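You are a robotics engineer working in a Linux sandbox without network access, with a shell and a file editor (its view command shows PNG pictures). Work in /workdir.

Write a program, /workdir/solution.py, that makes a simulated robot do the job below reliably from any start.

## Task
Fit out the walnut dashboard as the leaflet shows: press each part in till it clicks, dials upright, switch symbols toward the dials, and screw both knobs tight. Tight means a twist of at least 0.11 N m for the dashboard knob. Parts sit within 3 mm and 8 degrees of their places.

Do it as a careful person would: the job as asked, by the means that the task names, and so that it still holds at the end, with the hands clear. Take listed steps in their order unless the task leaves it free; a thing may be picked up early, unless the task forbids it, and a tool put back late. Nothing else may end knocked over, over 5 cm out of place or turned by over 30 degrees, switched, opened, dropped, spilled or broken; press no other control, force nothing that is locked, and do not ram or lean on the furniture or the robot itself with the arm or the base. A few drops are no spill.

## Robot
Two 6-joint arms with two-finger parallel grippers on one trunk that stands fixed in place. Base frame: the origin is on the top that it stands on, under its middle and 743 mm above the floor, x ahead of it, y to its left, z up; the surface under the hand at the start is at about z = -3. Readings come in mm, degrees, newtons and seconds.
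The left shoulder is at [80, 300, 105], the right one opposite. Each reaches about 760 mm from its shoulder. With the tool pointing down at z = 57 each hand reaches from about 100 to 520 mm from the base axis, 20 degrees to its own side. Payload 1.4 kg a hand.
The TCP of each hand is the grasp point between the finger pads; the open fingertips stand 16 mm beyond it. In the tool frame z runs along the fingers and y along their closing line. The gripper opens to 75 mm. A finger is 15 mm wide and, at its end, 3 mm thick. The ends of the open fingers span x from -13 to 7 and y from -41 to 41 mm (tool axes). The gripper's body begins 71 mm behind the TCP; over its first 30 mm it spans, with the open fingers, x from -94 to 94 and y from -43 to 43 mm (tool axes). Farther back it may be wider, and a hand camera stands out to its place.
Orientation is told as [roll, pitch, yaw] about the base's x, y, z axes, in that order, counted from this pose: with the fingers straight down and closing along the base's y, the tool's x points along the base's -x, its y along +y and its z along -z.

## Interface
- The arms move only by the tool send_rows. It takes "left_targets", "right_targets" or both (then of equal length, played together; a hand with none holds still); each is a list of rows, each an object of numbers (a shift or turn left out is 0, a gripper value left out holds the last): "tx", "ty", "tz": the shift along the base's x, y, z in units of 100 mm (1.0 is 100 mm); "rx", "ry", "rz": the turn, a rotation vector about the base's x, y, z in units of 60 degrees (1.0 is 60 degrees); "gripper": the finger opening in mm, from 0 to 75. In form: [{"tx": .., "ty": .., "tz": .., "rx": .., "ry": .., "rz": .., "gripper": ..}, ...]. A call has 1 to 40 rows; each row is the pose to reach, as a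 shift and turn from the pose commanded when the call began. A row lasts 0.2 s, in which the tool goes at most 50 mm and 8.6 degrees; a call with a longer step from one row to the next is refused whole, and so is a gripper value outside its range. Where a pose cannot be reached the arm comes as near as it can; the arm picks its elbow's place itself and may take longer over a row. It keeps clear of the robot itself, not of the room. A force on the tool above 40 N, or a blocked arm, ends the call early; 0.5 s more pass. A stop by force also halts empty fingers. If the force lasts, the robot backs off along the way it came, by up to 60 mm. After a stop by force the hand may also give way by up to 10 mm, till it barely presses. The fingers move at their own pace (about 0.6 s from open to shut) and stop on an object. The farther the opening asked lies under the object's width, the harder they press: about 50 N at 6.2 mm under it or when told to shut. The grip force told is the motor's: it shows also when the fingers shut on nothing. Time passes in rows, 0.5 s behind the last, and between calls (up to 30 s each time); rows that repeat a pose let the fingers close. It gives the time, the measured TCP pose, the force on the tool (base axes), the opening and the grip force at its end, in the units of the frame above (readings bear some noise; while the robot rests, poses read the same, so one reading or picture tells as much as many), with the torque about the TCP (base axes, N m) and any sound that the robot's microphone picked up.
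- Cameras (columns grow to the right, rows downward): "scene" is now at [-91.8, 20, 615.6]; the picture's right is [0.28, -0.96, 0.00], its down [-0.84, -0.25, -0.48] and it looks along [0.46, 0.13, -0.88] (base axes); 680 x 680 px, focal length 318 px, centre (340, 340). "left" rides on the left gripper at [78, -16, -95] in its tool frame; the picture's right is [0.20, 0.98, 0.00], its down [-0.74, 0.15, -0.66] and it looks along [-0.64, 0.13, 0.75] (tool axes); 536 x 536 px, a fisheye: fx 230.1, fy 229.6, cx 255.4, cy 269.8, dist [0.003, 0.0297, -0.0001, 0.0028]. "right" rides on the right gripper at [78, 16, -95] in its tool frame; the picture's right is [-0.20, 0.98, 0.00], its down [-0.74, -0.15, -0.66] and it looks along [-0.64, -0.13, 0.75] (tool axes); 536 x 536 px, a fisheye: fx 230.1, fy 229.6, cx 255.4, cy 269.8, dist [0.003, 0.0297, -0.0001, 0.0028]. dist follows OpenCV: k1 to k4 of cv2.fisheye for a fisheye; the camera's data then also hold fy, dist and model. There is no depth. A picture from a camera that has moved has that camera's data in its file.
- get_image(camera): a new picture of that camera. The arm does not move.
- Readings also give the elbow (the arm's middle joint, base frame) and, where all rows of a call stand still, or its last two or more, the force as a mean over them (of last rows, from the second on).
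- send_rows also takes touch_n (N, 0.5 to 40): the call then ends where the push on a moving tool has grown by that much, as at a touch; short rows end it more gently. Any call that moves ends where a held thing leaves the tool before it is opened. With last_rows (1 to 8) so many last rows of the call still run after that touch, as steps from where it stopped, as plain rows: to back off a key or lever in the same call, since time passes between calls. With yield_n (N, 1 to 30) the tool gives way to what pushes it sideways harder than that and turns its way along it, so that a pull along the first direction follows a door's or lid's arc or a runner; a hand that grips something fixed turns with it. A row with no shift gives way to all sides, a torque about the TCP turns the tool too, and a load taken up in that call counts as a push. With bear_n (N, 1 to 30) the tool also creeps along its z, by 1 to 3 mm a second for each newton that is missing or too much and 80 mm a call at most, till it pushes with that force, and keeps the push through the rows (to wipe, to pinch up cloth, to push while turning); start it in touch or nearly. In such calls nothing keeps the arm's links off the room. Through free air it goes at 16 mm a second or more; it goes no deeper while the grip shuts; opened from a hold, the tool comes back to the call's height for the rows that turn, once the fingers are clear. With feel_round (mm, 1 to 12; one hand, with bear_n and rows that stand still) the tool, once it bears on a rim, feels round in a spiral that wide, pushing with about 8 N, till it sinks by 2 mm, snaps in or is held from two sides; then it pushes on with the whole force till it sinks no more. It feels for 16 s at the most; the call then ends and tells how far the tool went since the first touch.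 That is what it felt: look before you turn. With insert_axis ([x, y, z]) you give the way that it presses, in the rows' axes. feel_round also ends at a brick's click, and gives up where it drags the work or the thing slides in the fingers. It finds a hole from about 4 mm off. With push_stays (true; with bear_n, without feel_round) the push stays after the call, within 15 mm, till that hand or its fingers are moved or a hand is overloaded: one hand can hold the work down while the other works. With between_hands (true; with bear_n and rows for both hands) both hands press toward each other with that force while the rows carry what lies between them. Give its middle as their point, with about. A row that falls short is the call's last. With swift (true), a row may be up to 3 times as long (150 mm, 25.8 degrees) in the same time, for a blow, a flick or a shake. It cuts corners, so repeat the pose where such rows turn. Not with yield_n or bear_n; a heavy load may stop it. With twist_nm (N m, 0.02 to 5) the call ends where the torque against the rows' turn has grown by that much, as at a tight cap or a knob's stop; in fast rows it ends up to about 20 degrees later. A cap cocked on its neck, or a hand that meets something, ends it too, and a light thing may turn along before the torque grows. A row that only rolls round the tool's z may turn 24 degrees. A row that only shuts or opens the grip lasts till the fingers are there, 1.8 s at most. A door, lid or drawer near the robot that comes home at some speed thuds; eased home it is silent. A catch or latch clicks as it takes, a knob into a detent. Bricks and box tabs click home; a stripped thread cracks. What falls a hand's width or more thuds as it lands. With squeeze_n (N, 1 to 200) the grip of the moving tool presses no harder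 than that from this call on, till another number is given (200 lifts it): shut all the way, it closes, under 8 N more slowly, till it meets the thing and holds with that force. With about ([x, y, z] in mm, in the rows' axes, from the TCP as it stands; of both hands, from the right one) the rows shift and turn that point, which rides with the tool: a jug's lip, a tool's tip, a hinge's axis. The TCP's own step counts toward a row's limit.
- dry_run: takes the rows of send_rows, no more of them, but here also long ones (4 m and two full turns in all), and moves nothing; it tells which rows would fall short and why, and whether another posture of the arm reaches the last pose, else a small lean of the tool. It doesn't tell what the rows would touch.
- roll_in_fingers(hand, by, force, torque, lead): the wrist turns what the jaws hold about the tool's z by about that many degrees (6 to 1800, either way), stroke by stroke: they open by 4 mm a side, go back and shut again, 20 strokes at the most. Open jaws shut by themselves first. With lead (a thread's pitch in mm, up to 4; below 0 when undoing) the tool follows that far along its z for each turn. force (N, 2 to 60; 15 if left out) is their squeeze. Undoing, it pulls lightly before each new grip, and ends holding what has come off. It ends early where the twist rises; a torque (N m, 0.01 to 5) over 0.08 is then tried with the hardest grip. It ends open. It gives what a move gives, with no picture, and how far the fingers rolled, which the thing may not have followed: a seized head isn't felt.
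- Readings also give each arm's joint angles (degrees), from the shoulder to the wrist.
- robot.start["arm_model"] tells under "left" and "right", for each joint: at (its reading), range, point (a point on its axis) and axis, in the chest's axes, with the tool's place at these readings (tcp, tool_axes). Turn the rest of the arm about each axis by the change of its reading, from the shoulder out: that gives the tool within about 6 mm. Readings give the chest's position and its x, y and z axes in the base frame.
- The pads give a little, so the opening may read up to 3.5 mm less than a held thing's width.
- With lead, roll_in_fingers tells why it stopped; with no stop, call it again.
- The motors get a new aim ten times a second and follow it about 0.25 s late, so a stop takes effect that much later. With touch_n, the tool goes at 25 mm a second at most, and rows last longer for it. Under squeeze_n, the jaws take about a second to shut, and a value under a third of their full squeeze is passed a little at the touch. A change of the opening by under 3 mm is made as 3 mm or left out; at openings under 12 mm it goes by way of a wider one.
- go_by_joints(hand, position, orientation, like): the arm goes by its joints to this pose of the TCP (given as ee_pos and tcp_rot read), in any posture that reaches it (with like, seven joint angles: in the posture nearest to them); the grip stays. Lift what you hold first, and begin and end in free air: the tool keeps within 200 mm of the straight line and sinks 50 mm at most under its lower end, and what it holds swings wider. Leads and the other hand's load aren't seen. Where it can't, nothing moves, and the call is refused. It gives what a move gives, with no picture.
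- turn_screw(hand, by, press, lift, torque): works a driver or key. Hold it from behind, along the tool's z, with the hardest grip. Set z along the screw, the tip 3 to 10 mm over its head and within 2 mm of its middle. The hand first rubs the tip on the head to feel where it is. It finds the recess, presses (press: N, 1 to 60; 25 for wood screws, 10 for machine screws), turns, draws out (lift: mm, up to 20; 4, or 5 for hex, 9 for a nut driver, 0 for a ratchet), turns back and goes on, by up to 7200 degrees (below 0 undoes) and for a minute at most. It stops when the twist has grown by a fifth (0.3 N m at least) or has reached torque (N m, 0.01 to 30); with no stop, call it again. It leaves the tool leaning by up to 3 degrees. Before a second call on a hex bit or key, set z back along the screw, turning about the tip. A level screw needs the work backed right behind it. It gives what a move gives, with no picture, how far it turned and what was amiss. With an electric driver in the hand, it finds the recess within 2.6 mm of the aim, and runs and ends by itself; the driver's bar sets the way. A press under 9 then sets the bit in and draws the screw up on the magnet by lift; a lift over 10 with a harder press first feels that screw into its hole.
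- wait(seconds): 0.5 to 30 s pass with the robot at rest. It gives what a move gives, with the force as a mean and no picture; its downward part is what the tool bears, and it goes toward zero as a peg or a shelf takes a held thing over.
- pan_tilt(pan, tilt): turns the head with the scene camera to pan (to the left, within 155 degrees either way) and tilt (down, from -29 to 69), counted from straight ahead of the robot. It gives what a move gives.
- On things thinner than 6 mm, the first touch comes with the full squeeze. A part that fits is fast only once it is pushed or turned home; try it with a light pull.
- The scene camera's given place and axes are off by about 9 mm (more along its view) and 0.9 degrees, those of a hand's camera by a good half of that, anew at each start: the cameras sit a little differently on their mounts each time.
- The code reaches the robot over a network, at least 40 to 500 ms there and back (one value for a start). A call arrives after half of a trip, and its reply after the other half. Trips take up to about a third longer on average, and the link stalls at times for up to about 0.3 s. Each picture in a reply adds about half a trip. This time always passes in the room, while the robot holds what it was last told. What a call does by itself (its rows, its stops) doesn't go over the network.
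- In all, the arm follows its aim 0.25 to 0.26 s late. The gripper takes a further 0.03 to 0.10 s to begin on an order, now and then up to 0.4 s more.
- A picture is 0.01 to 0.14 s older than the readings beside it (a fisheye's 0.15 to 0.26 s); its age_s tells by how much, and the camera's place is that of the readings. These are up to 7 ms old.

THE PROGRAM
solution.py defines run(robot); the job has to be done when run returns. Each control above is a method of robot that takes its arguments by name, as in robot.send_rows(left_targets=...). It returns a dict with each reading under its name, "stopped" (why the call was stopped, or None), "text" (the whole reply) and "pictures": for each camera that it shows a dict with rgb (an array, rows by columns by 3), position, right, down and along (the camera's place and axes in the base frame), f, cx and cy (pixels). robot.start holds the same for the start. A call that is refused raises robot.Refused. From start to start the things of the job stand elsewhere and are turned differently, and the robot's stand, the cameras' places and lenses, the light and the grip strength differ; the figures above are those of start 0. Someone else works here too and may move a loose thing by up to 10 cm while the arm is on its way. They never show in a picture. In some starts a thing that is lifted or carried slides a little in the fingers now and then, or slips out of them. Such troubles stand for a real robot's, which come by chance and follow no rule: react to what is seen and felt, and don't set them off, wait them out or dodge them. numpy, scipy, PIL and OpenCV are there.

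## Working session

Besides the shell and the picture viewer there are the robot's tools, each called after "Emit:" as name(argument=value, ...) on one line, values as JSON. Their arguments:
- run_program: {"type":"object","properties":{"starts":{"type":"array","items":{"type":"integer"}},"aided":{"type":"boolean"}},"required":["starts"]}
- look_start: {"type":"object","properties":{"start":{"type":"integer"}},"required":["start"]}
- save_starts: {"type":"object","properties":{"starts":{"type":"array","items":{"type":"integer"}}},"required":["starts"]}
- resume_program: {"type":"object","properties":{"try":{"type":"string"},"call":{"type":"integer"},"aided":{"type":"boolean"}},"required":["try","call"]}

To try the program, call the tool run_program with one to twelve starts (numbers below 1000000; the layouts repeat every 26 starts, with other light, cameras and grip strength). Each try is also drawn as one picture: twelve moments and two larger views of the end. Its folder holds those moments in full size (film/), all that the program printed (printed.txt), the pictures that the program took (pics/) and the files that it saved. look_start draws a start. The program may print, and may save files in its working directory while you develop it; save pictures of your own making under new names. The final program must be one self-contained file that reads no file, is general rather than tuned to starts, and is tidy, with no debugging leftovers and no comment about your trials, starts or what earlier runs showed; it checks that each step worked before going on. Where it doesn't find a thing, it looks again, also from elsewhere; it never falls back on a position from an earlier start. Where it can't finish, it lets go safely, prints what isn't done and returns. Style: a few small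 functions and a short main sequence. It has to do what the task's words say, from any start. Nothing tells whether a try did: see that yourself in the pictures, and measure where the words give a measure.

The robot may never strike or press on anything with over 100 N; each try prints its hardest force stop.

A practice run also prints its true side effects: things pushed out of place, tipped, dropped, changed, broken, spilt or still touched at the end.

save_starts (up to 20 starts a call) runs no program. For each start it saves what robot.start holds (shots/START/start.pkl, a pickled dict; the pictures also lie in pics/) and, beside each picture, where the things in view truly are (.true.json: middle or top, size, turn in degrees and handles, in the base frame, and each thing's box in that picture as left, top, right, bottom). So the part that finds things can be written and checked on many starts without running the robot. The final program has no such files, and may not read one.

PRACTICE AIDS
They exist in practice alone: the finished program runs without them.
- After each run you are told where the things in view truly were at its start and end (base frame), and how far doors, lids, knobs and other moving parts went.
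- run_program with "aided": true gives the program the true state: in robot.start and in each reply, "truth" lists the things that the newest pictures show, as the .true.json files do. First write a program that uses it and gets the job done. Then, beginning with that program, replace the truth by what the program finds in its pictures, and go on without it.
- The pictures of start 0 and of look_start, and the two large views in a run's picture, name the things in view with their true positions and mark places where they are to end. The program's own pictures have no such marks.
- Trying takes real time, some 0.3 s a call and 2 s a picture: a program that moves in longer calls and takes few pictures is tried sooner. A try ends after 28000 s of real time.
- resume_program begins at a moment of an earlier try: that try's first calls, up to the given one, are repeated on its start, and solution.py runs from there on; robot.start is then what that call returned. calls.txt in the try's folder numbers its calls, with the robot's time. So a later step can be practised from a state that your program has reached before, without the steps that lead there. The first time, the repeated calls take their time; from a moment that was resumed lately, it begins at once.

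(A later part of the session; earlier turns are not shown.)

```bash
cd /workdir/dev; cat src/10_geometry.py src/20_shapes.py src/25_parts.py
```

```text
"""Fit out the walnut dashboard: dials, vents, lamps, switches, lighter, knobs.

Lengths are in mm and angles in radians; a pose is a 4 x 4 matrix in the base frame.
"""
import collections
import contextlib
import itertools

import cv2
import numpy as np
from scipy import ndimage, optimize
from scipy.spatial.transform import Rotation

DEG = np.pi / 180
X, Y, Z = range(3)
inv, norm = np.linalg.inv, np.linalg.norm


# ---------------------------------------------------------------- geometry

def shift(x=0.0, y=0.0, z=0.0):
    p = np.stack(np.broadcast_arrays(x, y, z), -1)
    pose = np.tile(np.eye(4), p.shape[:-1] + (1, 1))
    pose[..., :3, 3] = p
    return pose


def turn(axis, angle):
    i, j = (axis + 1) % 3, (axis + 2) % 3
    pose = np.tile(np.eye(4), np.shape(angle) + (1, 1))
    pose[..., i, i] = pose[..., j, j] = np.cos(angle)
    pose[..., j, i] = np.sin(angle)
    pose[..., i, j] = -np.sin(angle)
    return pose


def nudge(v):
    """The pose of a shift v[:3] and a rotation vector v[3:]."""
    pose = shift(*v[:3])
    pose[:3, :3] = cv2.Rodrigues(np.array(v[3:], float))[0]
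    return pose


def carry(pose, points):
    """Points (n x 3, or a single one) moved by one pose or by each of many."""
    points = np.asarray(points, float)
    if points.ndim == 1:
        return pose[..., :3, :3] @ points + pose[..., :3, 3]
    return points @ np.swapaxes(pose[..., :3, :3], -1, -2) + pose[..., None, :3, 3]


def rotvec(a, b):
    """The turn from pose b to pose a, in base axes."""
    return Rotation.from_matrix(a[..., :3, :3] @ np.swapaxes(b[..., :3, :3], -1, -2)).as_rotvec()


def grid(*axes):
    return np.array(list(itertools.product(*axes)), float)


def wrap(angle):
    return (angle + np.pi) % (2 * np.pi) - np.pi


# ---------------------------------------------------------------- the arm's chain

LOW = DEG * np.array([-148, -88, 2, -88, -88, -118])
HIGH = DEG * np.array([148, 118, 175, 88, 88, 118])
UPPER_ARM, FOREARM, WRIST, ELBOW_BEND = 264.0, 252.3, 74.0, 13.77 * DEG
STRETCHED = ELBOW_BEND + 12 * DEG  # the straightest elbow that is planned with
TOOL = np.array([44.0, 0.0, 166.3])


def chain(base, q):
    """The frames of the six links and of the tool at joint angles q."""
    q = np.moveaxis(q, -1, 0)
    steps = [base @ turn(Z, q[0]), shift(20) @ turn(Y, q[1]),
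             shift(z=UPPER_ARM) @ turn(Y, q[2] - ELBOW_BEND),
             shift(z=FOREARM) @ turn(Y, q[3] + ELBOW_BEND),
             shift(z=WRIST) @ turn(X, q[4]), turn(Z, q[5]), shift(*TOOL)]
    return list(itertools.accumulate(steps, np.matmul))


def solve(base, pose):
    """The joint angles for a tool pose; where it is too far away, the arm stays a little short of straight."""
    x, y, z = np.moveaxis(carry(pose, -TOOL) - base[:3, 3], -1, 0)
    heading = np.arctan2(y, x)
    m = turn(Z, -heading) @ pose
    pitch = np.arctan2(m[..., 0, 2], m[..., 2, 2]) % (2 * np.pi)
    r, h = np.hypot(x, y) - 20 - WRIST * np.sin(pitch), z - WRIST * np.cos(pitch)
    c = np.clip((r * r + h * h - UPPER_ARM ** 2 - FOREARM ** 2) / (2 * UPPER_ARM * FOREARM), -1, np.cos(9 * DEG))
    bend = np.arccos(c)
    lift = np.arctan2(r, h) - np.arctan2(FOREARM * np.sin(bend), UPPER_ARM + FOREARM * c)
    elbow = bend + ELBOW_BEND
    return np.stack([heading, lift, elbow, pitch - lift - elbow, -np.arcsin(np.clip(m[..., 1, 2], -1, 1)),
                     np.arctan2(m[..., 1, 0], m[..., 1, 1])], -1)


# ---------------------------------------------------------------- the gripper

DOWN = turn(Y, np.pi)
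OPEN = 75.0
PINCH, FINGERTIP = np.array([1.0, 0.0, 11.5]), np.array([2.0, 0.0, 16.0])  # where parts are held and pressed
# A finger's cross-sections in the tool frame: z, x of its back edge, thickness.
FINGER = np.array([(16, -4, 2), (0, -16, 5.5), (-20, -34, 10.5), (-38, -59, 17), (-58, -91, 24), (-75, -91, 24)])
FINGER_FRONT = 7.0
# Balls that fill a finger (x, y from its pad, z, radius) and the rest of the hand (x, y, z, radius).
FINGER_BALLS = np.array([(4.5, 1.5, 14, 2), (-2, 1.5, 14, 2), (4, 2.5, 6, 3), (-8, 2.5, 5, 3), (3, 4, -5, 4.5),
                         (-15, 4, -7, 4.5), (1, 6, -20, 7), (-28, 6, -22, 6), (-2, 9, -38, 10), (-46, 8, -39, 9),
                         (-4, 11, -57, 13), (-34, 11, -57, 13), (-64, 11, -54, 12), (-82, 7, -59, 10),
                         (-82, 18, -59, 10)])
HAND_BALLS = np.array([(x, y, -77, 14) for x in (-84, -44, -4) for y in (-31, 0, 31)]
                      + [(-44, 0, z, 32) for z in (-105, -140, -175)]
                      + [(-82, 0, -98, 18), (10, 5, -122, 10), (45, 10, -119, 10)])


def hand_balls(width, side):
    """Balls (x, y, z, radius) that fill the hand and its camera, in the tool frame."""
    finger = FINGER_BALLS + [0, width / 2, 0, 0]
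    return np.vstack([finger, finger * [1, -1, 1, 1], HAND_BALLS * [1, -side, 1, 1], [(89, -19 * side, -108, 21)]])


def finger_pieces(width):
    """The corners of convex pieces that make up both fingers."""
    return [np.array([(x, sign * (width / 2 + y), z) for z, back, thickness in pair
                      for x, y in ((back, 0), (FINGER_FRONT, 0), (FINGER_FRONT, thickness), (back, thickness))])
            for sign in (-1, 1) for pair in zip(FINGER, FINGER[1:])]


# ---------------------------------------------------------------- the dashboard

# The panel's frame: on its top, x to the right along the rows, y toward the dials.
PANEL_HALF, PANEL_HEIGHT, BENCH_HALF = (235, 95), 72.0, (585, 360)
LABELS = np.array([(x, 17, 0) for x in (-114, -38, 38, 114)] + [(x, -21, 0) for x in (-50, 0, 50)]
                  + [(x, -78, 0) for x in (-100, -50, 0, 50, 100)] + [(x, -68, 0) for x in (-200, -148, 190)], float)
LABEL_SIZE = np.array([30, 7.5])
STUDS, STUD_HEIGHT = [(-200, -44), (-148, -44)], 13.0
LEAFLET_HALF, LEAFLET_LENGTH, LEAFLET_LEAN = 210, 297, 30 * DEG


class Box:
    """An obstacle: a box about the origin of its pose, its upright edges rounded."""

    def __init__(self, pose, half, rounding=0.0):
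        self.pose, self.half, self.rounding = pose, np.array(half, float), rounding

    def distance(self, points):
        p = abs(carry(inv(self.pose), points)) - self.half
        x, y, z = p[..., 0] + self.rounding, p[..., 1] + self.rounding, p[..., 2]
        side = np.hypot(np.maximum(x, 0), np.maximum(y, 0)) + np.minimum(np.maximum(x, y), 0) - self.rounding
        return np.hypot(np.maximum(side, 0), np.maximum(z, 0)) + np.minimum(np.maximum(side, z), 0)

    def blocks(self, eye, points):
        """Whether the box lies between the eye and each point."""
        a, b = carry(inv(self.pose), eye), carry(inv(self.pose), points)
        near, far = np.sort([(sign * self.half - a) / (b - a + 1e-9) for sign in (-1, 1)], 0)
        return np.maximum(near.max(-1), 0) < np.minimum(far.min(-1), 1)


def clearance(centres, radii, boxes):
    """The least gap between any ball and any box, for each set of balls (up to 60 mm)."""
    gap = np.full(centres.shape[:-1], 60.0)
    for box in boxes:
        extent = abs(box.pose[:3, :3]) @ box.half + 60 + radii.max()
        near = ((abs(centres[..., 0] - box.pose[0, 3]) < extent[0]) & (abs(centres[..., 1] - box.pose[1, 3]) < extent[1])
                & (abs(centres[..., 2] - box.pose[2, 3]) < extent[2]))
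        gap[near] = np.minimum(gap[near], box.distance(centres[near]) - np.broadcast_to(radii, gap.shape)[near])
    return gap.min(-1)


# ---------------------------------------------------------------- the parts

BLACK, PAINT, CREAM, METAL, STEEL = range(5)
TELLING = np.array([1, 1, 1, 0.4, 0.3])  # how much each finish counts; metal mirrors what is round it


class Shape:
    """A body stacked along z from rings: (z, half width, finish up to the next ring).

    z = 0 rests on the panel once the part is home. With oblong, it has corners and is that much longer in y.
    """

    def __init__(self, name, rings, rests, oblong=None):
        self.name, self.oblong = name, oblong
        self.z, self.r, finishes = np.array(rings, float).T
        self.bottom, self.top = self.z[0], self.z[-1]
        self.half = np.array([self.r.max(), self.r.max() + (oblong or 0), (self.top - self.bottom) / 2])
        self.middle = np.array([0, 0, self.bottom + self.half[2]])
        radius = norm(self.half[:2]) if oblong else self.half[0] + 2
        self.balls = np.array([(0, 0, self.bottom + radius / 2, radius), (0, 0, self.top - radius / 2, radius)])
        cuts = np.ceil(np.hypot(np.diff(self.z), np.diff(self.r)) / 4)
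        steps = np.concatenate([i + np.arange(n) / n for i, n in enumerate(cuts)] + [[len(cuts)]])
        z, r = (np.interp(steps, np.arange(len(rings)), column)[:, None] for column in (self.z, self.r))
        x, y = np.cos(np.arange(41) * np.pi / 20), np.sin(np.arange(41) * np.pi / 20)
        if oblong:
            x, y = [x, y] / np.maximum(abs(x), abs(y))
        self.mesh(np.stack([r * x, (r + (oblong or 0)) * y, z + 0 * x], -1), finishes[steps[:-1].astype(int)])
        poses = [turn(Y, tilt * DEG) @ turn(Z, spin * DEG) @ shift(*-self.middle) for tilt, spin in rests]
        self.rests = [shift(z=-carry(pose, self.edges)[:, 2].min()) @ pose for pose in poses]

    def mesh(self, corners, finishes):
        """Facets with their areas and finishes, and the edges between each two of them."""
        a, b, c, d = corners[:-1, :-1], corners[:-1, 1:], corners[1:, 1:], corners[1:, :-1]
        self.facets, self.areas = (a + b + c + d).reshape(-1, 3) / 4, np.cross(c - a, d - b).reshape(-1, 3) / 2
        self.finishes = np.repeat(finishes, a.shape[1]).astype(int)
        self.streaky = (self.finishes >= METAL) & (abs(self.areas[:, 2]) < norm(self.areas, axis=1) / 3)
        index = np.arange(len(self.facets)).reshape(a.shape[:2])
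        self.edges = np.concatenate([b + c, (c + d)[:-1]]).reshape(-1, 3) / 2
        self.spans = np.concatenate([c - b, (c - d)[:-1]]).reshape(-1, 3)
        self.between = np.stack([np.r_[index, index[:-1]].ravel(), np.r_[np.roll(index, -1, 1), index[1:]].ravel()])

    def exposed(self, points, eye):
        """Whether the body leaves the line from each point to the eye free."""
        rays = (eye - points) / norm(eye - points, axis=1, keepdims=True)
        x, y, z = (points + rays * np.array([1, 2, 4, 7, 10, 14, 19, 25, 32, 40])[:, None, None]).T
        r = np.maximum(abs(x), abs(y) - self.oblong) if self.oblong else np.hypot(x, y)
        return (r > np.interp(z, self.z, self.r, 0, 0) - 0.4).all(1)

    def aspect(self, eye):
        """What an eye sees: the outlines' edges, and the facets with their apparent areas."""
        rays = eye - self.facets
        areas = (self.areas * rays).sum(1) / norm(rays, axis=1)
        looks = np.where(areas > 0, self.finishes, -1)[self.between]
        edges, facets = np.flatnonzero(looks[0] != looks[1]), np.flatnonzero(areas > 0)[::2]
        facets = facets[self.exposed(self.facets[facets], eye)]
        return edges[self.exposed(self.edges[edges], eye)], facets, 2 * areas[facets]


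def bezelled(body, rim):
    return [(-34, 0, body), (-34, 24.2, body), (-32, 25.8, body), (0, 25.8, rim), (0, 28.6, rim), (9.7, 28.6, rim)]


# Rests are (tilt, spin) in degrees; the first is how the part is delivered.
DIAL = Shape("dial", bezelled(PAINT, METAL) + [(9.7, 24.3, BLACK), (9.7, 18.1, PAINT), (9.7, 13.8, BLACK), (9.7, 0, BLACK)],
             [(0, 0), (85, 0), (180, 0)])
VENT = Shape("vent", bezelled(BLACK, BLACK) + [(9.7, 5, METAL), (9.7, 0, METAL)], [(0, 0), (85, 0), (180, 0)])
LAMP = Shape("lamp", [(-21.5, 0, BLACK), (-21.5, 3.9, BLACK), (-19.5, 5.9, BLACK), (0, 5.9, METAL), (0, 9, METAL),
                      (2.3, 9, METAL), (2.3, 8.6, PAINT), (10, 8.3, PAINT), (13, 7.3, PAINT), (13.5, 5, PAINT),
                      (13.5, 0, PAINT)], [(90, 0), (79, 0), (0, 0), (180, 0)])
SWITCH = Shape("switch", [(-25, 0, BLACK), (-25, 9.4, BLACK), (0, 9.8, PAINT), (0, 12.4, PAINT), (7.9, 12.4, PAINT),
                          (7.9, 8.8, PAINT), (11.8, 8.8, PAINT), (11.8, 0, PAINT)],
               [(84, 0), (83, 90), (0, 0), (180, 0)], oblong=4.4)
LIGHTER = Shape("lighter", [(-25.7, 0, STEEL), (-25.7, 9.8, STEEL), (-24, 10.4, STEEL), (0, 10.4, METAL), (0, 13.3, METAL),
                            (15.5, 12.5, METAL), (15.5, 8.1, BLACK), (16, 8.1, BLACK), (16, 0, BLACK)],
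                [(83, 0), (0, 0), (180, 0)])
KNOB = Shape("knob", [(0, 0, BLACK), (0, 7.85, BLACK), (11.2, 7.85, BLACK), (12.7, 13.5, BLACK), (23.2, 13.8, BLACK),
                      (25.7, 11.4, BLACK), (25.8, 8.25, CREAM), (25.8, 0, CREAM)], [(0, 0), (90, 0), (180, 0)])
BLOCK = Shape("block", [(0, 0, PAINT), (0, 20, PAINT), (26, 20, PAINT), (26, 0, PAINT)], [(0, 0)], 50)

HUES = {"red": (0, 13), "wooden": (27, 11), "yellow": (47, 11), "green": (135, 35), "blue": (220, 30)}
# The leaflet's steps: shape, colour and place on the panel.
JOBS = [(DIAL, "yellow", -114, 54), (DIAL, "blue", -38, 54), (DIAL, "green", 38, 54), (DIAL, "red", 114, 54),
        (VENT, "black", -190, 54), (VENT, "black", 190, 54),
        (LAMP, "green", -50, -5), (LAMP, "red", 0, -5), (LAMP, "blue", 50, -5),
        (SWITCH, "white", -100, -52), (SWITCH, "blue", -50, -52), (SWITCH, "red", 0, -52),
        (SWITCH, "green", 50, -52), (SWITCH, "yellow", 100, -52), (LIGHTER, "chrome", 190, -44),
        (KNOB, "black", *STUDS[0]), (KNOB, "black", *STUDS[1])]


class Part:
    def __init__(self, shape, colour, *place):
        self.shape, self.colour, self.place = shape, colour, place
        self.name = f"{colour} {shape.name}"
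        self.pose = None
        self.decoys, self.mishaps = [], []  # places where it was looked for in vain; tool poses at its setbacks
        self.entered = self.done = False

    def centre(self):
        return carry(self.pose, self.shape.middle)

    def box(self):
        shape = self.shape
        return Box(self.pose @ shift(*shape.middle), shape.half, 0 if shape.oblong else shape.half[0])
```

```bash
cd /workdir/dev; cat src/30_arm.py src/40_view.py
```

```text
# ---------------------------------------------------------------- an arm

# The spread of what calibration finds: joint zeros, camera shift and turn, base shift and lean.
ERROR_SPREAD = np.r_[DEG * np.array([1, 0.7, 0.7, 2, 2, 2]), [6] * 3, [0.5 * DEG] * 3, [8, 8, 4], [1.2 * DEG] * 2]
SAG = DEG * np.array([0, 1.7, 0.3, 2.1, 2.6, 0]) / 1000  # per mm of the hand's lever
WRIST_PLAY, BASE_PLAY = DEG * np.array([0, 0, 0, 0.1, 0.14, 0]), 0.11 * DEG


class Setback(Exception):
    """A step did not work; the part has to be looked for and tried again."""


class Arm:
    def __init__(self, robot, name):
        self.robot, self.name = robot, name
        model, picture = robot.start["arm_model"][name], robot.start["pictures"][name]
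        self.base = shift(*model["point"][0][:2], round(robot.start["chest position"][2]) + model["point"][1][2])
        self.side = np.sign(self.base[1, 3])
        self.errors = np.zeros(len(ERROR_SPREAD))
        self.held, self.hold = None, None
        self.clicks, self.q = 0, None
        self.note(robot.start)
        self.aim, self.aim_known = self.read_pose, False
        self.lens = Lens(picture)
        self.mount = inv(self.read_pose) @ camera_pose(picture)
        self.rest = DEG * np.array([25 * self.side, -35, 110, 60, 0, 0])

    def note(self, reply):
        self.reply = reply
        roll, pitch, yaw = DEG * np.array(reply[self.name + "_tcp_rot"])
        self.read_pose = shift(*reply[self.name + "_ee_pos"]) @ turn(Z, yaw) @ turn(Y, pitch) @ turn(X, roll) @ DOWN
        self.width = reply[self.name + "_width"]
        self.force = np.array(reply[self.name + "_wrist_force"])
        self.follow(self.read_pose)

    def follow(self, read_pose):
        """Take the joint angles from a reading; the first link trails its motor by the gear's play."""
        q = solve(self.base, read_pose)
        if self.q is not None:
            q[0] = np.clip(self.q[0], q[0] - BASE_PLAY, q[0] + BASE_PLAY)
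        self.q = q

    # The calibrated model.

    def sag(self, q):
        links = chain(self.base, q)
        weight = carry(links[5], [5, 0, 70])
        lever = np.stack([np.cross(weight - link[..., :3, 3], link[..., :3, axis])[..., 2]
                          for link, axis in zip(links, (Z, Y, Y, Y, X, Z))], -1)
        return SAG * lever + WRIST_PLAY * np.tanh(lever / 8)

    def true_base(self):
        return self.base @ nudge(np.r_[self.errors[12:], 0])

    def true_mount(self):
        return shift(*self.errors[6:9]) @ self.mount @ nudge(np.r_[0, 0, 0, self.errors[9:12]])

    def links(self, q):
        return chain(self.true_base(), q + self.errors[:6] + self.sag(q))

    def tool(self):
        return self.links(self.q)[-1]

    def aimed(self):
        return self.links(solve(self.base, self.aim))[-1]

    def angles(self, pose):
        """The angles to command for a true tool pose."""
        q = solve(np.eye(4), inv(self.true_base()) @ pose) - self.errors[:6]
        return q - self.sag(q)

    def joints(self, pose, spare=2 * DEG):
        """The same, but NaN where the arm cannot take the pose."""
        q = self.angles(pose)
        fits = ((q > LOW + spare) & (q < HIGH - spare)).all(-1) & (q[..., 2] > STRETCHED + spare)
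        return np.where(fits[..., None], q, np.nan)

    def balls(self, q, width, laden=True):
        """Centres and radii of balls that fill the hand, its load and the arm from the elbow on."""
        links = self.links(q)
        sets = [(links[6], hand_balls(width, self.side)),
                (links[3], np.array([(-70, 0, WRIST, 42), (0, 0, 0, 45), (-45, 0, 25, 35)])),
                (links[2], np.array([(-25, 0, z, 48) for z in (0, 65, 130, 190)]))]
        if laden and self.held:
            sets.append((links[6] @ self.hold, self.held.shape.balls))
        return np.concatenate([carry(link, b[:, :3]) for link, b in sets], -2), np.concatenate([b[:, 3] for _, b in sets])

    def boxes(self, q=None):
        """Boxes round the shoulder, the upper arm, the forearm and the hand."""
        links = self.links(self.q if q is None else q)
        return [Box(self.true_base() @ shift(z=-30), (42, 42, 72), 42),
                Box(links[1] @ shift(z=UPPER_ARM / 2), (40, 45, UPPER_ARM / 2 + 30), 30),
                Box(links[2] @ shift(-25, 0, FOREARM / 2), (50, 50, FOREARM / 2 + 45), 30),
                Box(links[6] @ shift(0, 0, -110), (115, 60, 126), 30)]

    def self_gap(self, q, width):
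        """The hand's gap to what the robot keeps it from, or the wrist's to the zone over the shoulder where it loses its way."""
        links, hand = chain(self.base, q), hand_balls(width, self.side)
        opposite = shift(y=-2 * self.base[1, 3]) @ self.base
        upper = Box(shift(z=UPPER_ARM / 2), (42, 42, UPPER_ARM / 2 + 45), 30)
        guards = [Box(base @ shift(z=-92), (40, 110, 50), 15) for base in (self.base, opposite)] + [Box(opposite, (68, 68, 75), 50)]
        radii = np.minimum(hand[:, 3], 15)
        gaps = [(upper.distance(carry(inv(each[1]) @ each[6], hand[:, :3])) - radii).min(-1) + slack
                for each, slack in ((links, 0), (self.links(q), 4))]
        return np.min([*gaps, clearance(carry(links[6], hand[:, :3]), radii, guards), (inv(links[0]) @ links[4])[..., 0, 3] - 70], 0)

    # Moves.

    def call(self, control, **arguments):
        """Run one of the robot's controls. False if the hand is not aimed where rows told it to go."""
        try:
            reply = getattr(self.robot, control)(**arguments)
        except self.robot.Refused as refusal:
            raise Setback(f"{control} was refused: {refusal}") from refusal
        self.note(reply)
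        self.clicks += "snap" in reply["text"] or "click" in reply["text"]
        if control != "send_rows" or reply["stopped"] or "out of reach" in reply["text"]:
            self.aim, self.aim_known = self.read_pose, False
            return False
        return True

    def send(self, poses, gripper=None, **options):
        """Command poses as rows, and a moment to come to rest. False if the call ended early."""
        poses = [*poses, poses[-1], poses[-1]]
        for first in range(0, len(poses), 40):
            batch = np.array(poses[first:first + 40])
            steps = np.c_[(batch - self.aim)[:, :3, 3] / 100, rotvec(batch, self.aim) / (60 * DEG)]
            rows = [dict(zip(("tx", "ty", "tz", "rx", "ry", "rz"), step)) for step in steps.tolist()]
            if gripper is not None:
                rows[0]["gripper"] = float(np.clip(gripper, 0, OPEN))
            arrived = self.call("send_rows", **{self.name + "_targets": rows}, **options)
            if arrived:
                self.aim = batch[-1]
            if self.held and self.width < 6:
                raise Setback("it slipped out of the fingers")
            if not arrived:
                return False
        return True

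    def resync(self):
        """In free air, make the commanded pose known again. The robot refuses this close to itself; then it has to wait."""
        aim = self.read_pose
        with contextlib.suppress(Setback):
            self.call("go_by_joints", hand=self.name, position=self.reply[self.name + "_ee_pos"],
                      orientation=self.reply[self.name + "_tcp_rot"])
            self.aim, self.aim_known = aim, True

    def sweep(self, stations, gripper=None, pace=1.0):
        """Go through joint stations, easing in and out."""
        if not self.aim_known:
            self.resync()
        stations = np.vstack([solve(self.base, self.aim), *stations])
        q = np.concatenate([np.linspace(a, b, 200) for a, b in zip(stations, stations[1:])])
        poses = chain(self.base, q)[-1]
        effort = np.r_[0, np.cumsum(np.maximum(norm(np.diff(poses[:, :3, 3], axis=0), axis=1) / 42,
                                               norm(rotvec(poses[1:], poses[:-1]), axis=1) / (7.2 * DEG)))] / pace
        count = int(effort[-1]) + 3
        speed = np.minimum(np.minimum(np.arange(count) + 1, count - np.arange(count)), 3)
        marks = np.cumsum(speed) / speed.sum() * effort[-1]
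        rows = chain(self.base, np.stack([np.interp(marks, effort, column) for column in q.T], -1))[-1]
        if not self.send(rows, gripper):
            raise Setback("the arm was stopped on its way")

    def line(self, pose, step=12.0, gripper=None, **options):
        """Aim the true tool straight to a pose, as far as the arm can follow."""
        start = self.aimed() @ shift(*PINCH)
        move, spin = carry(pose, PINCH) - start[:3, 3], start[:3, :3].T @ rotvec(pose, start)
        count = int(max(norm(move) / step, norm(spin) / (5 * DEG))) + 1
        q = self.angles(np.array([shift(*move * t) @ start @ nudge(np.r_[0, 0, 0, spin * t]) @ shift(*-PINCH)
                                  for t in np.arange(1, count + 1) / count]))
        return self.send(chain(self.base, np.clip(q, LOW, HIGH))[-1], gripper, **options)

    def glide(self, x=0.0, y=0.0, z=0.0, **options):
        return self.line(shift(x, y, z) @ self.aimed(), **options)

    def approach(self, pose, point, within, tries=6):
        """Go to a near pose and work off the joints' friction till a point of the tool is there, within (aside, high)."""
        self.line(pose @ inv(self.tool()) @ self.aimed(), 8)
        for attempt in range(tries + 1):
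            tool = self.tool()
            miss, twist = carry(pose, point) - carry(tool, point), rotvec(pose, tool)
            off = np.array([norm(miss[:2]), abs(miss[2])]) > within
            if attempt == tries or norm(miss) > 20 or not (off.any() or norm(twist) > 1 * DEG):
                return miss
            pivot = shift(*carry(self.aimed(), point))
            self.line(pivot @ nudge(np.r_[miss * [0.8, 0.8, 0.55], 0.7 * twist]) @ inv(pivot) @ self.aimed())

    def lower(self, pose, point, lag):
        """Let the tool down to a pose, or till it lags that far behind its aim. Gives the height that is left."""
        slack = (carry(self.tool(), point) - carry(self.aimed(), point))[2]
        for _ in range(30):
            miss = carry(pose, point) - carry(self.tool(), point)
            behind = (carry(self.tool(), point) - carry(self.aimed(), point))[2] - slack
            if miss[2] > -1 or behind > lag or not self.glide(*miss[:2] / 2, max(miss[2], -3)):
                break
        if behind > lag:
            self.glide(z=behind)
        return -miss[2]

    def grip(self, opening, **options):
        self.send([self.aim], opening, **options)


# ---------------------------------------------------------------- pictures

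def camera_pose(picture):
    pose = shift(*picture["position"])
    pose[:3, :3] = Rotation.from_matrix(np.c_[picture["right"], picture["down"], picture["along"]]).as_matrix()
    return pose


def sample(image, pixels, how=cv2.INTER_LINEAR):
    """The image's values at an array of (column, row) places."""
    flat = np.asarray(pixels, np.float32).reshape(-1, 2)
    table = np.pad(flat, ((0, 1024 - len(flat) % 1024), (0, 0))).reshape(-1, 1024, 2)
    values = cv2.remap(image, table, None, how).reshape((-1,) + image.shape[2:])
    return values[:len(flat)].reshape(np.shape(pixels)[:-1] + image.shape[2:])


def plane(xs, ys):
    return np.stack(np.broadcast_arrays(xs[None], ys[:, None], 0.0), -1)


def peak(values):
    """The place (between samples) and the height of the maximum along the last axis."""
    i = np.argmax(values[..., 1:-1], -1) + 1
    a, b, c = (np.take_along_axis(values, i[..., None] + k, -1)[..., 0] for k in (-1, 0, 1))
    return i + np.clip(0.5 * (a - c) / np.minimum(a - 2 * b + c, -1e-9), -1, 1), b


class Lens:
    def __init__(self, picture):
        self.focal = np.array([picture["f"], picture["fy"]])
        self.centre = np.array([picture["cx"], picture["cy"]])
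        self.bend = np.r_[picture["dist"][::-1], 1]
        self.shape = picture["rgb"].shape[:2]

    def project(self, points):
        off = np.hypot(points[..., 0], points[..., 1]) + 1e-9
        angle = np.arctan2(off, points[..., 2])
        scale = angle * np.polyval(self.bend, angle ** 2) / off
        return points[..., :2] * scale[..., None] * self.focal + self.centre


def open_field(lens, hands):
    """The pixels that grippers leave free; each is given as its pose before the camera and its opening."""
    free = cv2.circle(np.zeros(lens.shape, np.uint8), lens.centre.round().astype(int).tolist(), 268, 1, -1)
    for pose, width in hands:
        for piece in finger_pieces(width):
            cv2.fillConvexPoly(free, cv2.convexHull(lens.project(carry(pose, piece)).round().astype(np.int32)), 0)
    free[int(lens.project(carry(hands[0][0], [(-90, 0, -62), (7, 0, -62)]))[:, 1].min()):] = 0
    return cv2.erode(free, np.ones((7, 7), np.uint8), borderValue=0)


class View:
    """A picture from a hand's camera, with the camera's pose and what stands in its way."""

    def __init__(self, arm, rgb, screens, hands):
        self.arm, self.rgb, self.screens, self.q = arm, rgb, screens, arm.q
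        self.place()
        self.field = open_field(arm.lens, [(inv(self.camera) @ hand.tool(), hand.width) for hand in hands])

    def place(self, correction=np.eye(4)):
        self.tool = correction @ self.arm.links(self.q)[-1]
        self.camera = self.tool @ self.arm.true_mount()

    def colours(self, pixels):
        """In units of the table's grey."""
        return sample(self.rgb, pixels) / self.arm.grey

    def project(self, points):
        return self.arm.lens.project(carry(inv(self.camera), points))

    def shows(self, points, boxes=()):
        seen = sample(self.field, self.project(points), cv2.INTER_NEAREST) > 0
        for box in [*self.screens, *boxes]:
            seen &= ~box.blocks(self.camera[:3, 3], points)
        return seen


# ---------------------------------------------------------------- calibration marks

def find_labels(view, panel, half):
    """Where the view shows grey name plates on the wood, in the panel's frame."""
    redness = view.rgb[..., 0].astype(np.float32) - view.rgb[..., 2]

    def look(image, points):
        return sample(image, view.project(carry(panel, points)), cv2.INTER_CUBIC)

    area = plane(np.arange(-half[0], half[0]), np.arange(-half[1], half[1]))
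    plate = np.pad(np.zeros((7, 29), np.float32), ((3, 3), (6, 6)), constant_values=1)
    likeness = cv2.matchTemplate(look(redness, area), plate, cv2.TM_CCOEFF_NORMED)
    found = []
    for row, column in np.argwhere((likeness > 0.65) & (likeness == ndimage.maximum_filter(likeness, (11, 31)))):
        centre = area[row + 6, column + 20]
        patch = look(redness, centre + plane(np.arange(-80, 81) / 4, np.arange(-30, 31) / 4))
        ends = []
        for profile in (patch[22:39].mean(0), patch[:, 36:125].mean(1)):
            slope, middle = ndimage.gaussian_filter1d(profile, 3, order=1), len(profile) // 2
            ends.append([peak(-slope[middle::-1]), peak(slope[middle:])])
        reach, contrast = np.moveaxis(ends, -1, 0)
        rim = centre + grid([-17.5, 0, 17.5], [-5.5, 5.5], [0])
        if ((abs(reach.sum(1) / 4 / LABEL_SIZE - 1) < [0.2, 0.35]).all() and contrast.min() > 0.6
                and look(view.rgb, rim).max() < 240 and look(redness, rim).min() > 12):
            found.append(centre + np.r_[(reach[:, 1] - reach[:, 0]) / 8, 0])
    return np.reshape(found, (-1, 3))


def name_labels(points):
    """For found plates, the index of each in LABELS (or -1), from their pattern alone."""
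    seen, known = points @ [1, 1j, 0], LABELS @ [1, 1j, 0]
    i, j, k, m = np.indices((len(seen), len(seen), len(known), len(known))).reshape(4, -1)
    scale = (known[k] - known[m]) / (seen[i] - seen[j] + 1e-9)
    keep = (abs(scale - 1) < 0.3) & (k < m)
    if keep.any():
        misses = abs((scale[keep, None] * (seen - seen[i[keep], None]) + known[k[keep], None])[..., None] - known)
        best = misses[np.maximum(0, 1 - (misses.min(2) / 8) ** 2).sum(1).argmax()]
        if (best.min(1) < 8).sum() >= 8:
            return np.where(best.min(1) < 8, best.argmin(1), -1)
    return np.full(len(seen), -1)
```

```bash
cd /workdir/dev; cat src/50_finding.py
```

```text
# ---------------------------------------------------------------- finding parts

PITCH = 1.5  # of the grid on which places are tried
RESTING = np.array([3, 3, 0, 0, 0, 0.2])  # the spread of a pose on a level top


def evidence(rgb, colour):
    """From -1 to 1, how much each pixel (1 = the table's grey) looks like each finish."""
    hue, saturation, value = cv2.split(cv2.cvtColor(rgb, cv2.COLOR_RGB2HSV))
    vivid = np.clip((saturation * value / (value + 0.15) - 0.22) / 0.1, -1, 1)
    black = np.minimum((0.66 - value) / 0.22, -vivid)
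    cream = np.minimum((value + 2.5 * (rgb[..., 1] - rgb[..., 2]) - 1.15) / 0.2, (0.4 - saturation) / 0.1)
    paint = cream
    if colour in HUES:
        middle, spread = HUES[colour]
        paint = np.minimum(vivid, (spread - abs((hue - middle + 180) % 360 - 180)) / 3)
    glint = cv2.morphologyEx(value, cv2.MORPH_GRADIENT, np.ones((3, 3))) / 0.15 - 0.5
    grey = np.minimum(0.5 - vivid, 0.7 - black)
    return np.clip([black, paint, cream, np.minimum(glint, grey), np.minimum(0.6, grey)], -1, 1)


def edge_field(rgb):
    """The strength of edges (0 to 1) times the cosine and sine of twice their direction."""
    rgb = cv2.GaussianBlur(np.log(rgb + 0.25), (0, 0), 0.7)
    rows, columns = np.gradient(rgb, axis=(0, 1))
    field = ((rows - 1j * columns) ** 2).mean(-1)
    field /= abs(field) + 0.05 ** 2
    return [field.real, field.imag]


def template(shape, pose, eye):
    """What the eye would see of a shape, cast on the plane z = 0: places, layers, their weights and their worth."""
    def cast(points):
        points = carry(pose, points)
        return (eye + (points - eye) * eye[2] / (eye[2] - points[:, 2:])) @ [1, 1j, 0]

    edges, facets, areas = shape.aspect(carry(inv(pose), eye))
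    areas = areas / 6 * TELLING[shape.finishes[facets]]
    streaks = shape.streaky[facets] & (abs(pose[2, 2]) < 0.5)  # lights show on metal as lines along its axis
    lines = np.vstack([shape.edges[edges], shape.facets[facets[streaks]]])
    spans = cast(lines + np.vstack([shape.spans[edges], np.tile([0, 0, 1], (streaks.sum(), 1))])) - cast(lines)
    lengths = abs(spans[:len(edges)]) * TELLING[shape.finishes[shape.between[:, edges]]].max(0)
    spans = np.exp(2j * np.angle(spans)) * np.r_[lengths, areas[streaks]]
    return (cast(np.vstack([shape.facets[facets], lines, lines])), np.r_[shape.finishes[facets], np.repeat([5, 6], len(lines))],
            np.r_[areas, spans.real, spans.imag], np.r_[areas, lengths, np.zeros(len(lines) + streaks.sum())])


def match(view, part, poses, reach, boxes):
    """How well the view agrees with each pose, shifted over a level grid: the score and its greatest possible value."""
    frame = shift(*carry(poses[0], part.shape.middle))
    if not reach:
        frame[:3, :3] = view.camera[:3, :3]
    size = int(1.5 * norm(part.shape.half) / PITCH) + 4
    area = carry(frame, plane(*[PITCH * np.arange(-size - reach, size + reach + 1)] * 2))
    rgb, seen = view.colours(view.project(area)), view.shows(area, boxes)
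    rgb /= np.clip(np.percentile(np.r_[rgb[seen, 1], 1], 65), 0.65, 1.3)
    layers = (np.array([*evidence(rgb, part.colour), *edge_field(rgb), seen]) * seen).astype(np.float32)
    windows = np.lib.stride_tricks.sliding_window_view(layers, (2 * reach + 1,) * 2, (1, 2))
    results = []
    for pose in inv(frame) @ poses:
        places, kinds, weights, worth = template(part.shape, pose, (inv(frame) @ view.camera)[:3, 3])
        columns, rows = np.clip(np.round(np.array([places.real, places.imag]) / PITCH).astype(int) + size, 0, 2 * size)
        results.append([np.tensordot(np.float32(weights), windows[kinds, rows, columns], 1),
                        np.tensordot(np.float32(worth), windows[-1, rows, columns], 1) + 0.1 * worth.sum()])
    return np.moveaxis(results, 1, 0)


def agreement(views, part, poses, reach, boxes):
    score, most = sum(match(view, part, np.array(poses), reach, boxes) for view in views)
    return score / most


def edge_misses(view, shape, poses, reach, boxes):
    """Across the first pose's outline: how far the picture's edges and the other poses' outlines lie from it."""
    edges = shape.aspect(carry(inv(poses[0]), view.camera[:3, 3]))[0]
    edges = edges[view.shows(carry(poses[0], shape.edges[edges]), boxes)]
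    pixels = view.project(carry(poses, shape.edges[edges]))
    spans = view.project(carry(poses[0], shape.edges[edges] + shape.spans[edges])) - pixels[0]
    lengths = norm(spans, axis=1) + 1e-9
    normals = spans[:, ::-1] * [1, -1] / lengths[:, None]
    steps = np.arange(-reach - 1, reach + 1.1, 0.5)
    places = pixels[0, :, None] + steps[:, None] * normals[:, None]
    lines = np.mean([view.colours(places + spans[:, None] * side) for side in (-0.33, 0, 0.33)], 0)
    slopes = norm(lines[:, 3:] - lines[:, :-3], axis=-1)
    middles = (steps[3:] + steps[:-3]) / 2
    where, height = peak(slopes * np.exp(-0.7 * (middles / reach) ** 2))
    strengths = np.clip(height / 0.15 - 0.15, 0, 1)
    return ((pixels[1:] - pixels[0]) * normals).sum(-1).T, middles[0] + where / 2, lengths, strengths


def refine(views, shape, pose, spread, axes=np.eye(4), boxes=(), reaches=(5, 4, 3, 2, 2)):
    """Draw a pose onto the pictures' edges, within a spread (3 shifts, 3 turns) along the given axes.

    Gives the pose and the share of its outline that lies on edges.
    """
    frame = shift(*carry(pose, shape.middle) - axes[:3, 3]) @ axes
    values, share = np.zeros(6), 0.0

    def moved(amounts):
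        return frame @ nudge(amounts * spread) @ inv(frame) @ pose

    for reach in reaches:
        poses = np.array([moved(values + step) for step in np.r_[np.zeros((1, 6)), 0.01 * np.eye(6)]])
        found = [edge_misses(view, shape, poses, reach, boxes) for view in views]
        slopes, misses, lengths, strengths = map(np.concatenate, zip(*found))
        slopes, step = slopes / 0.01, np.zeros(6)
        for scale in (reach, reach / 2, reach / 3, reach / 3):
            trusted = slopes.T * lengths * strengths / 8 / (1 + ((misses - slopes @ step) / scale) ** 2)
            step = np.linalg.solve(trusted @ slopes + np.eye(6), trusted @ misses - values)
        values += step
        share = strengths[abs(misses - slopes @ step) < 0.9].sum() / max(len(misses), 20)
    return moved(values), share


def search(views, part, place, rests, reach, boxes=()):
    """The likeliest poses of the part at rest near a place on a level top, each with its agreement (0 to 1)."""
    poses = []
    for rest in rests:
        period = 360 if abs(rest[2, 2]) < 0.9 else 180 if part.shape.oblong else 1
        poses += list(shift(*place) @ turn(Z, np.arange(0, period, 12) * DEG) @ rest)
    reach = int(reach / PITCH)
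    score = agreement(views, part, poses, reach, boxes)
    tops = np.argwhere(score == ndimage.maximum_filter(score, 3))
    tops = tops[np.argsort(-score[tuple(tops.T)])[:4]]
    return [(score[i, y, x], shift(PITCH * (x - reach), PITCH * (y - reach)) @ poses[i]) for i, y, x in tops]


def locate(views, part, place, rests, reach, boxes=()):
    """The agreement (0 to 1) and exact pose of the part near a place."""
    fits = []
    for score, rough in search(views, part, place, rests, reach, boxes):
        for slide in (0, -2, 2) if abs(rough[2, 2]) < 0.9 else [0]:
            pose, share = refine(views, part.shape, shift(*slide * rough[:2, 2]) @ rough, RESTING, boxes=boxes)
            fits.append((0.7 * score + 0.3 * share - 0.08 * (pose[2, 2] < -0.9), pose))
    return max(fits, key=lambda fit: fit[0])


def standing_out(views, area, boxes):
    """The places of an area of the table that are not bare in the views."""
    total, count = 0, 0.3
    for view in views:
        rgb = view.rgb / view.arm.grey
        value = rgb.mean(-1)
        odd = np.clip(np.maximum(np.maximum(np.ptp(rgb, axis=-1) / 0.2 - 0.6, (0.6 - value) / 0.15),
                                 cv2.morphologyEx(value, cv2.MORPH_GRADIENT, np.ones((3, 3))) / 0.2 - 0.6), 0, 1)
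        weight = view.shows(area, boxes) * (400 / norm(area - view.camera[:3, 3], axis=-1)) ** 4
        total, count = total + weight * sample(odd, view.project(area)), count + weight
    odd = cv2.GaussianBlur((total / count) ** 2, (0, 0), 2.2)
    return area[(odd > 0.12) & (odd == ndimage.maximum_filter(odd, 7))]


def spot_parts(cell, views, area, rests):
    """Set the poses of the missing parts that the views show on an area of the table."""
    missing = [part for part in cell.parts if part.pose is None]
    known, fixed = cell.part_boxes(), cell.fixtures()
    finds = []
    for place in standing_out(views, area + [0, 0, 10], known):
        near = sorted((view for view in views if view.shows(place)), key=lambda view: norm(view.camera[:3, 3] - place))
        if not near or any(box.distance(place) < 4 for box in known + fixed):
            continue
        patch = near[0].colours(near[0].project(place + plane(*[np.arange(-30, 30, PITCH)] * 2)))
        for part in {part.name: part for part in missing}.values():
            if part.colour not in HUES or (evidence(patch, part.colour)[PAINT] > 0).sum() > 10:
                reach = 12 + 0.6 * part.shape.half[1]
                score, pose = locate(near[:3], part, place - [0, 0, 10], part.shape.rests[rests], reach)
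                finds.append((score - 0.08 * sum(norm(decoy - place) < 40 for decoy in part.decoys), pose, part))
    for score, pose, like in sorted(finds, key=lambda find: -find[0] - 0.25 * (find[2].shape.half[1] > 25)):
        part = next((part for part in missing if part.name == like.name and part.pose is None), None)
        boxes = cell.part_boxes() + fixed
        if part and score > 0.33 and all(box.distance(carry(pose, part.shape.middle)) > 5 for box in boxes):
            part.pose = pose
    return finds


def facing(views, part, pose):
    """A standing dial's or switch's pose with its y toward the top of its face, and how clearly that shows."""
    shape = part.shape
    if shape is DIAL:
        angles = np.arange(0, 360, 2) * DEG
        ring = carry(pose @ turn(Z, angles), [(0, radius, shape.top) for radius in (15.7, 16.7, 17.7)])
        view = max(views, key=lambda view: view.shows(ring).mean() - norm(view.camera[:3, 3] - pose[:3, 3]) / 1e4)
        chroma = np.ptp(view.colours(view.project(ring)), axis=-1).mean(1)
        arc = np.clip(3 * chroma / np.percentile(chroma, 60) - 1, 0, 1) @ np.exp(1j * angles) / len(angles)
        return pose @ turn(Z, np.angle(arc)), 4 * abs(arc) * view.shows(ring).all()
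    face = carry(pose, plane(np.arange(-6, 6.1, 0.5), np.arange(-11, 11.1, 0.5)) + [0, 0, shape.top])
    lean = 0
    for view in views:
        rgb = view.colours(view.project(face))
        mark = norm(rgb - np.median(rgb, (0, 1)), axis=-1) / norm(np.median(rgb, (0, 1)))
        lean += view.shows(face).all() * (mark[-18:].mean() - mark[:18].mean())
    return pose @ turn(Z, np.pi * (lean < 0)), 10 * abs(lean)
```

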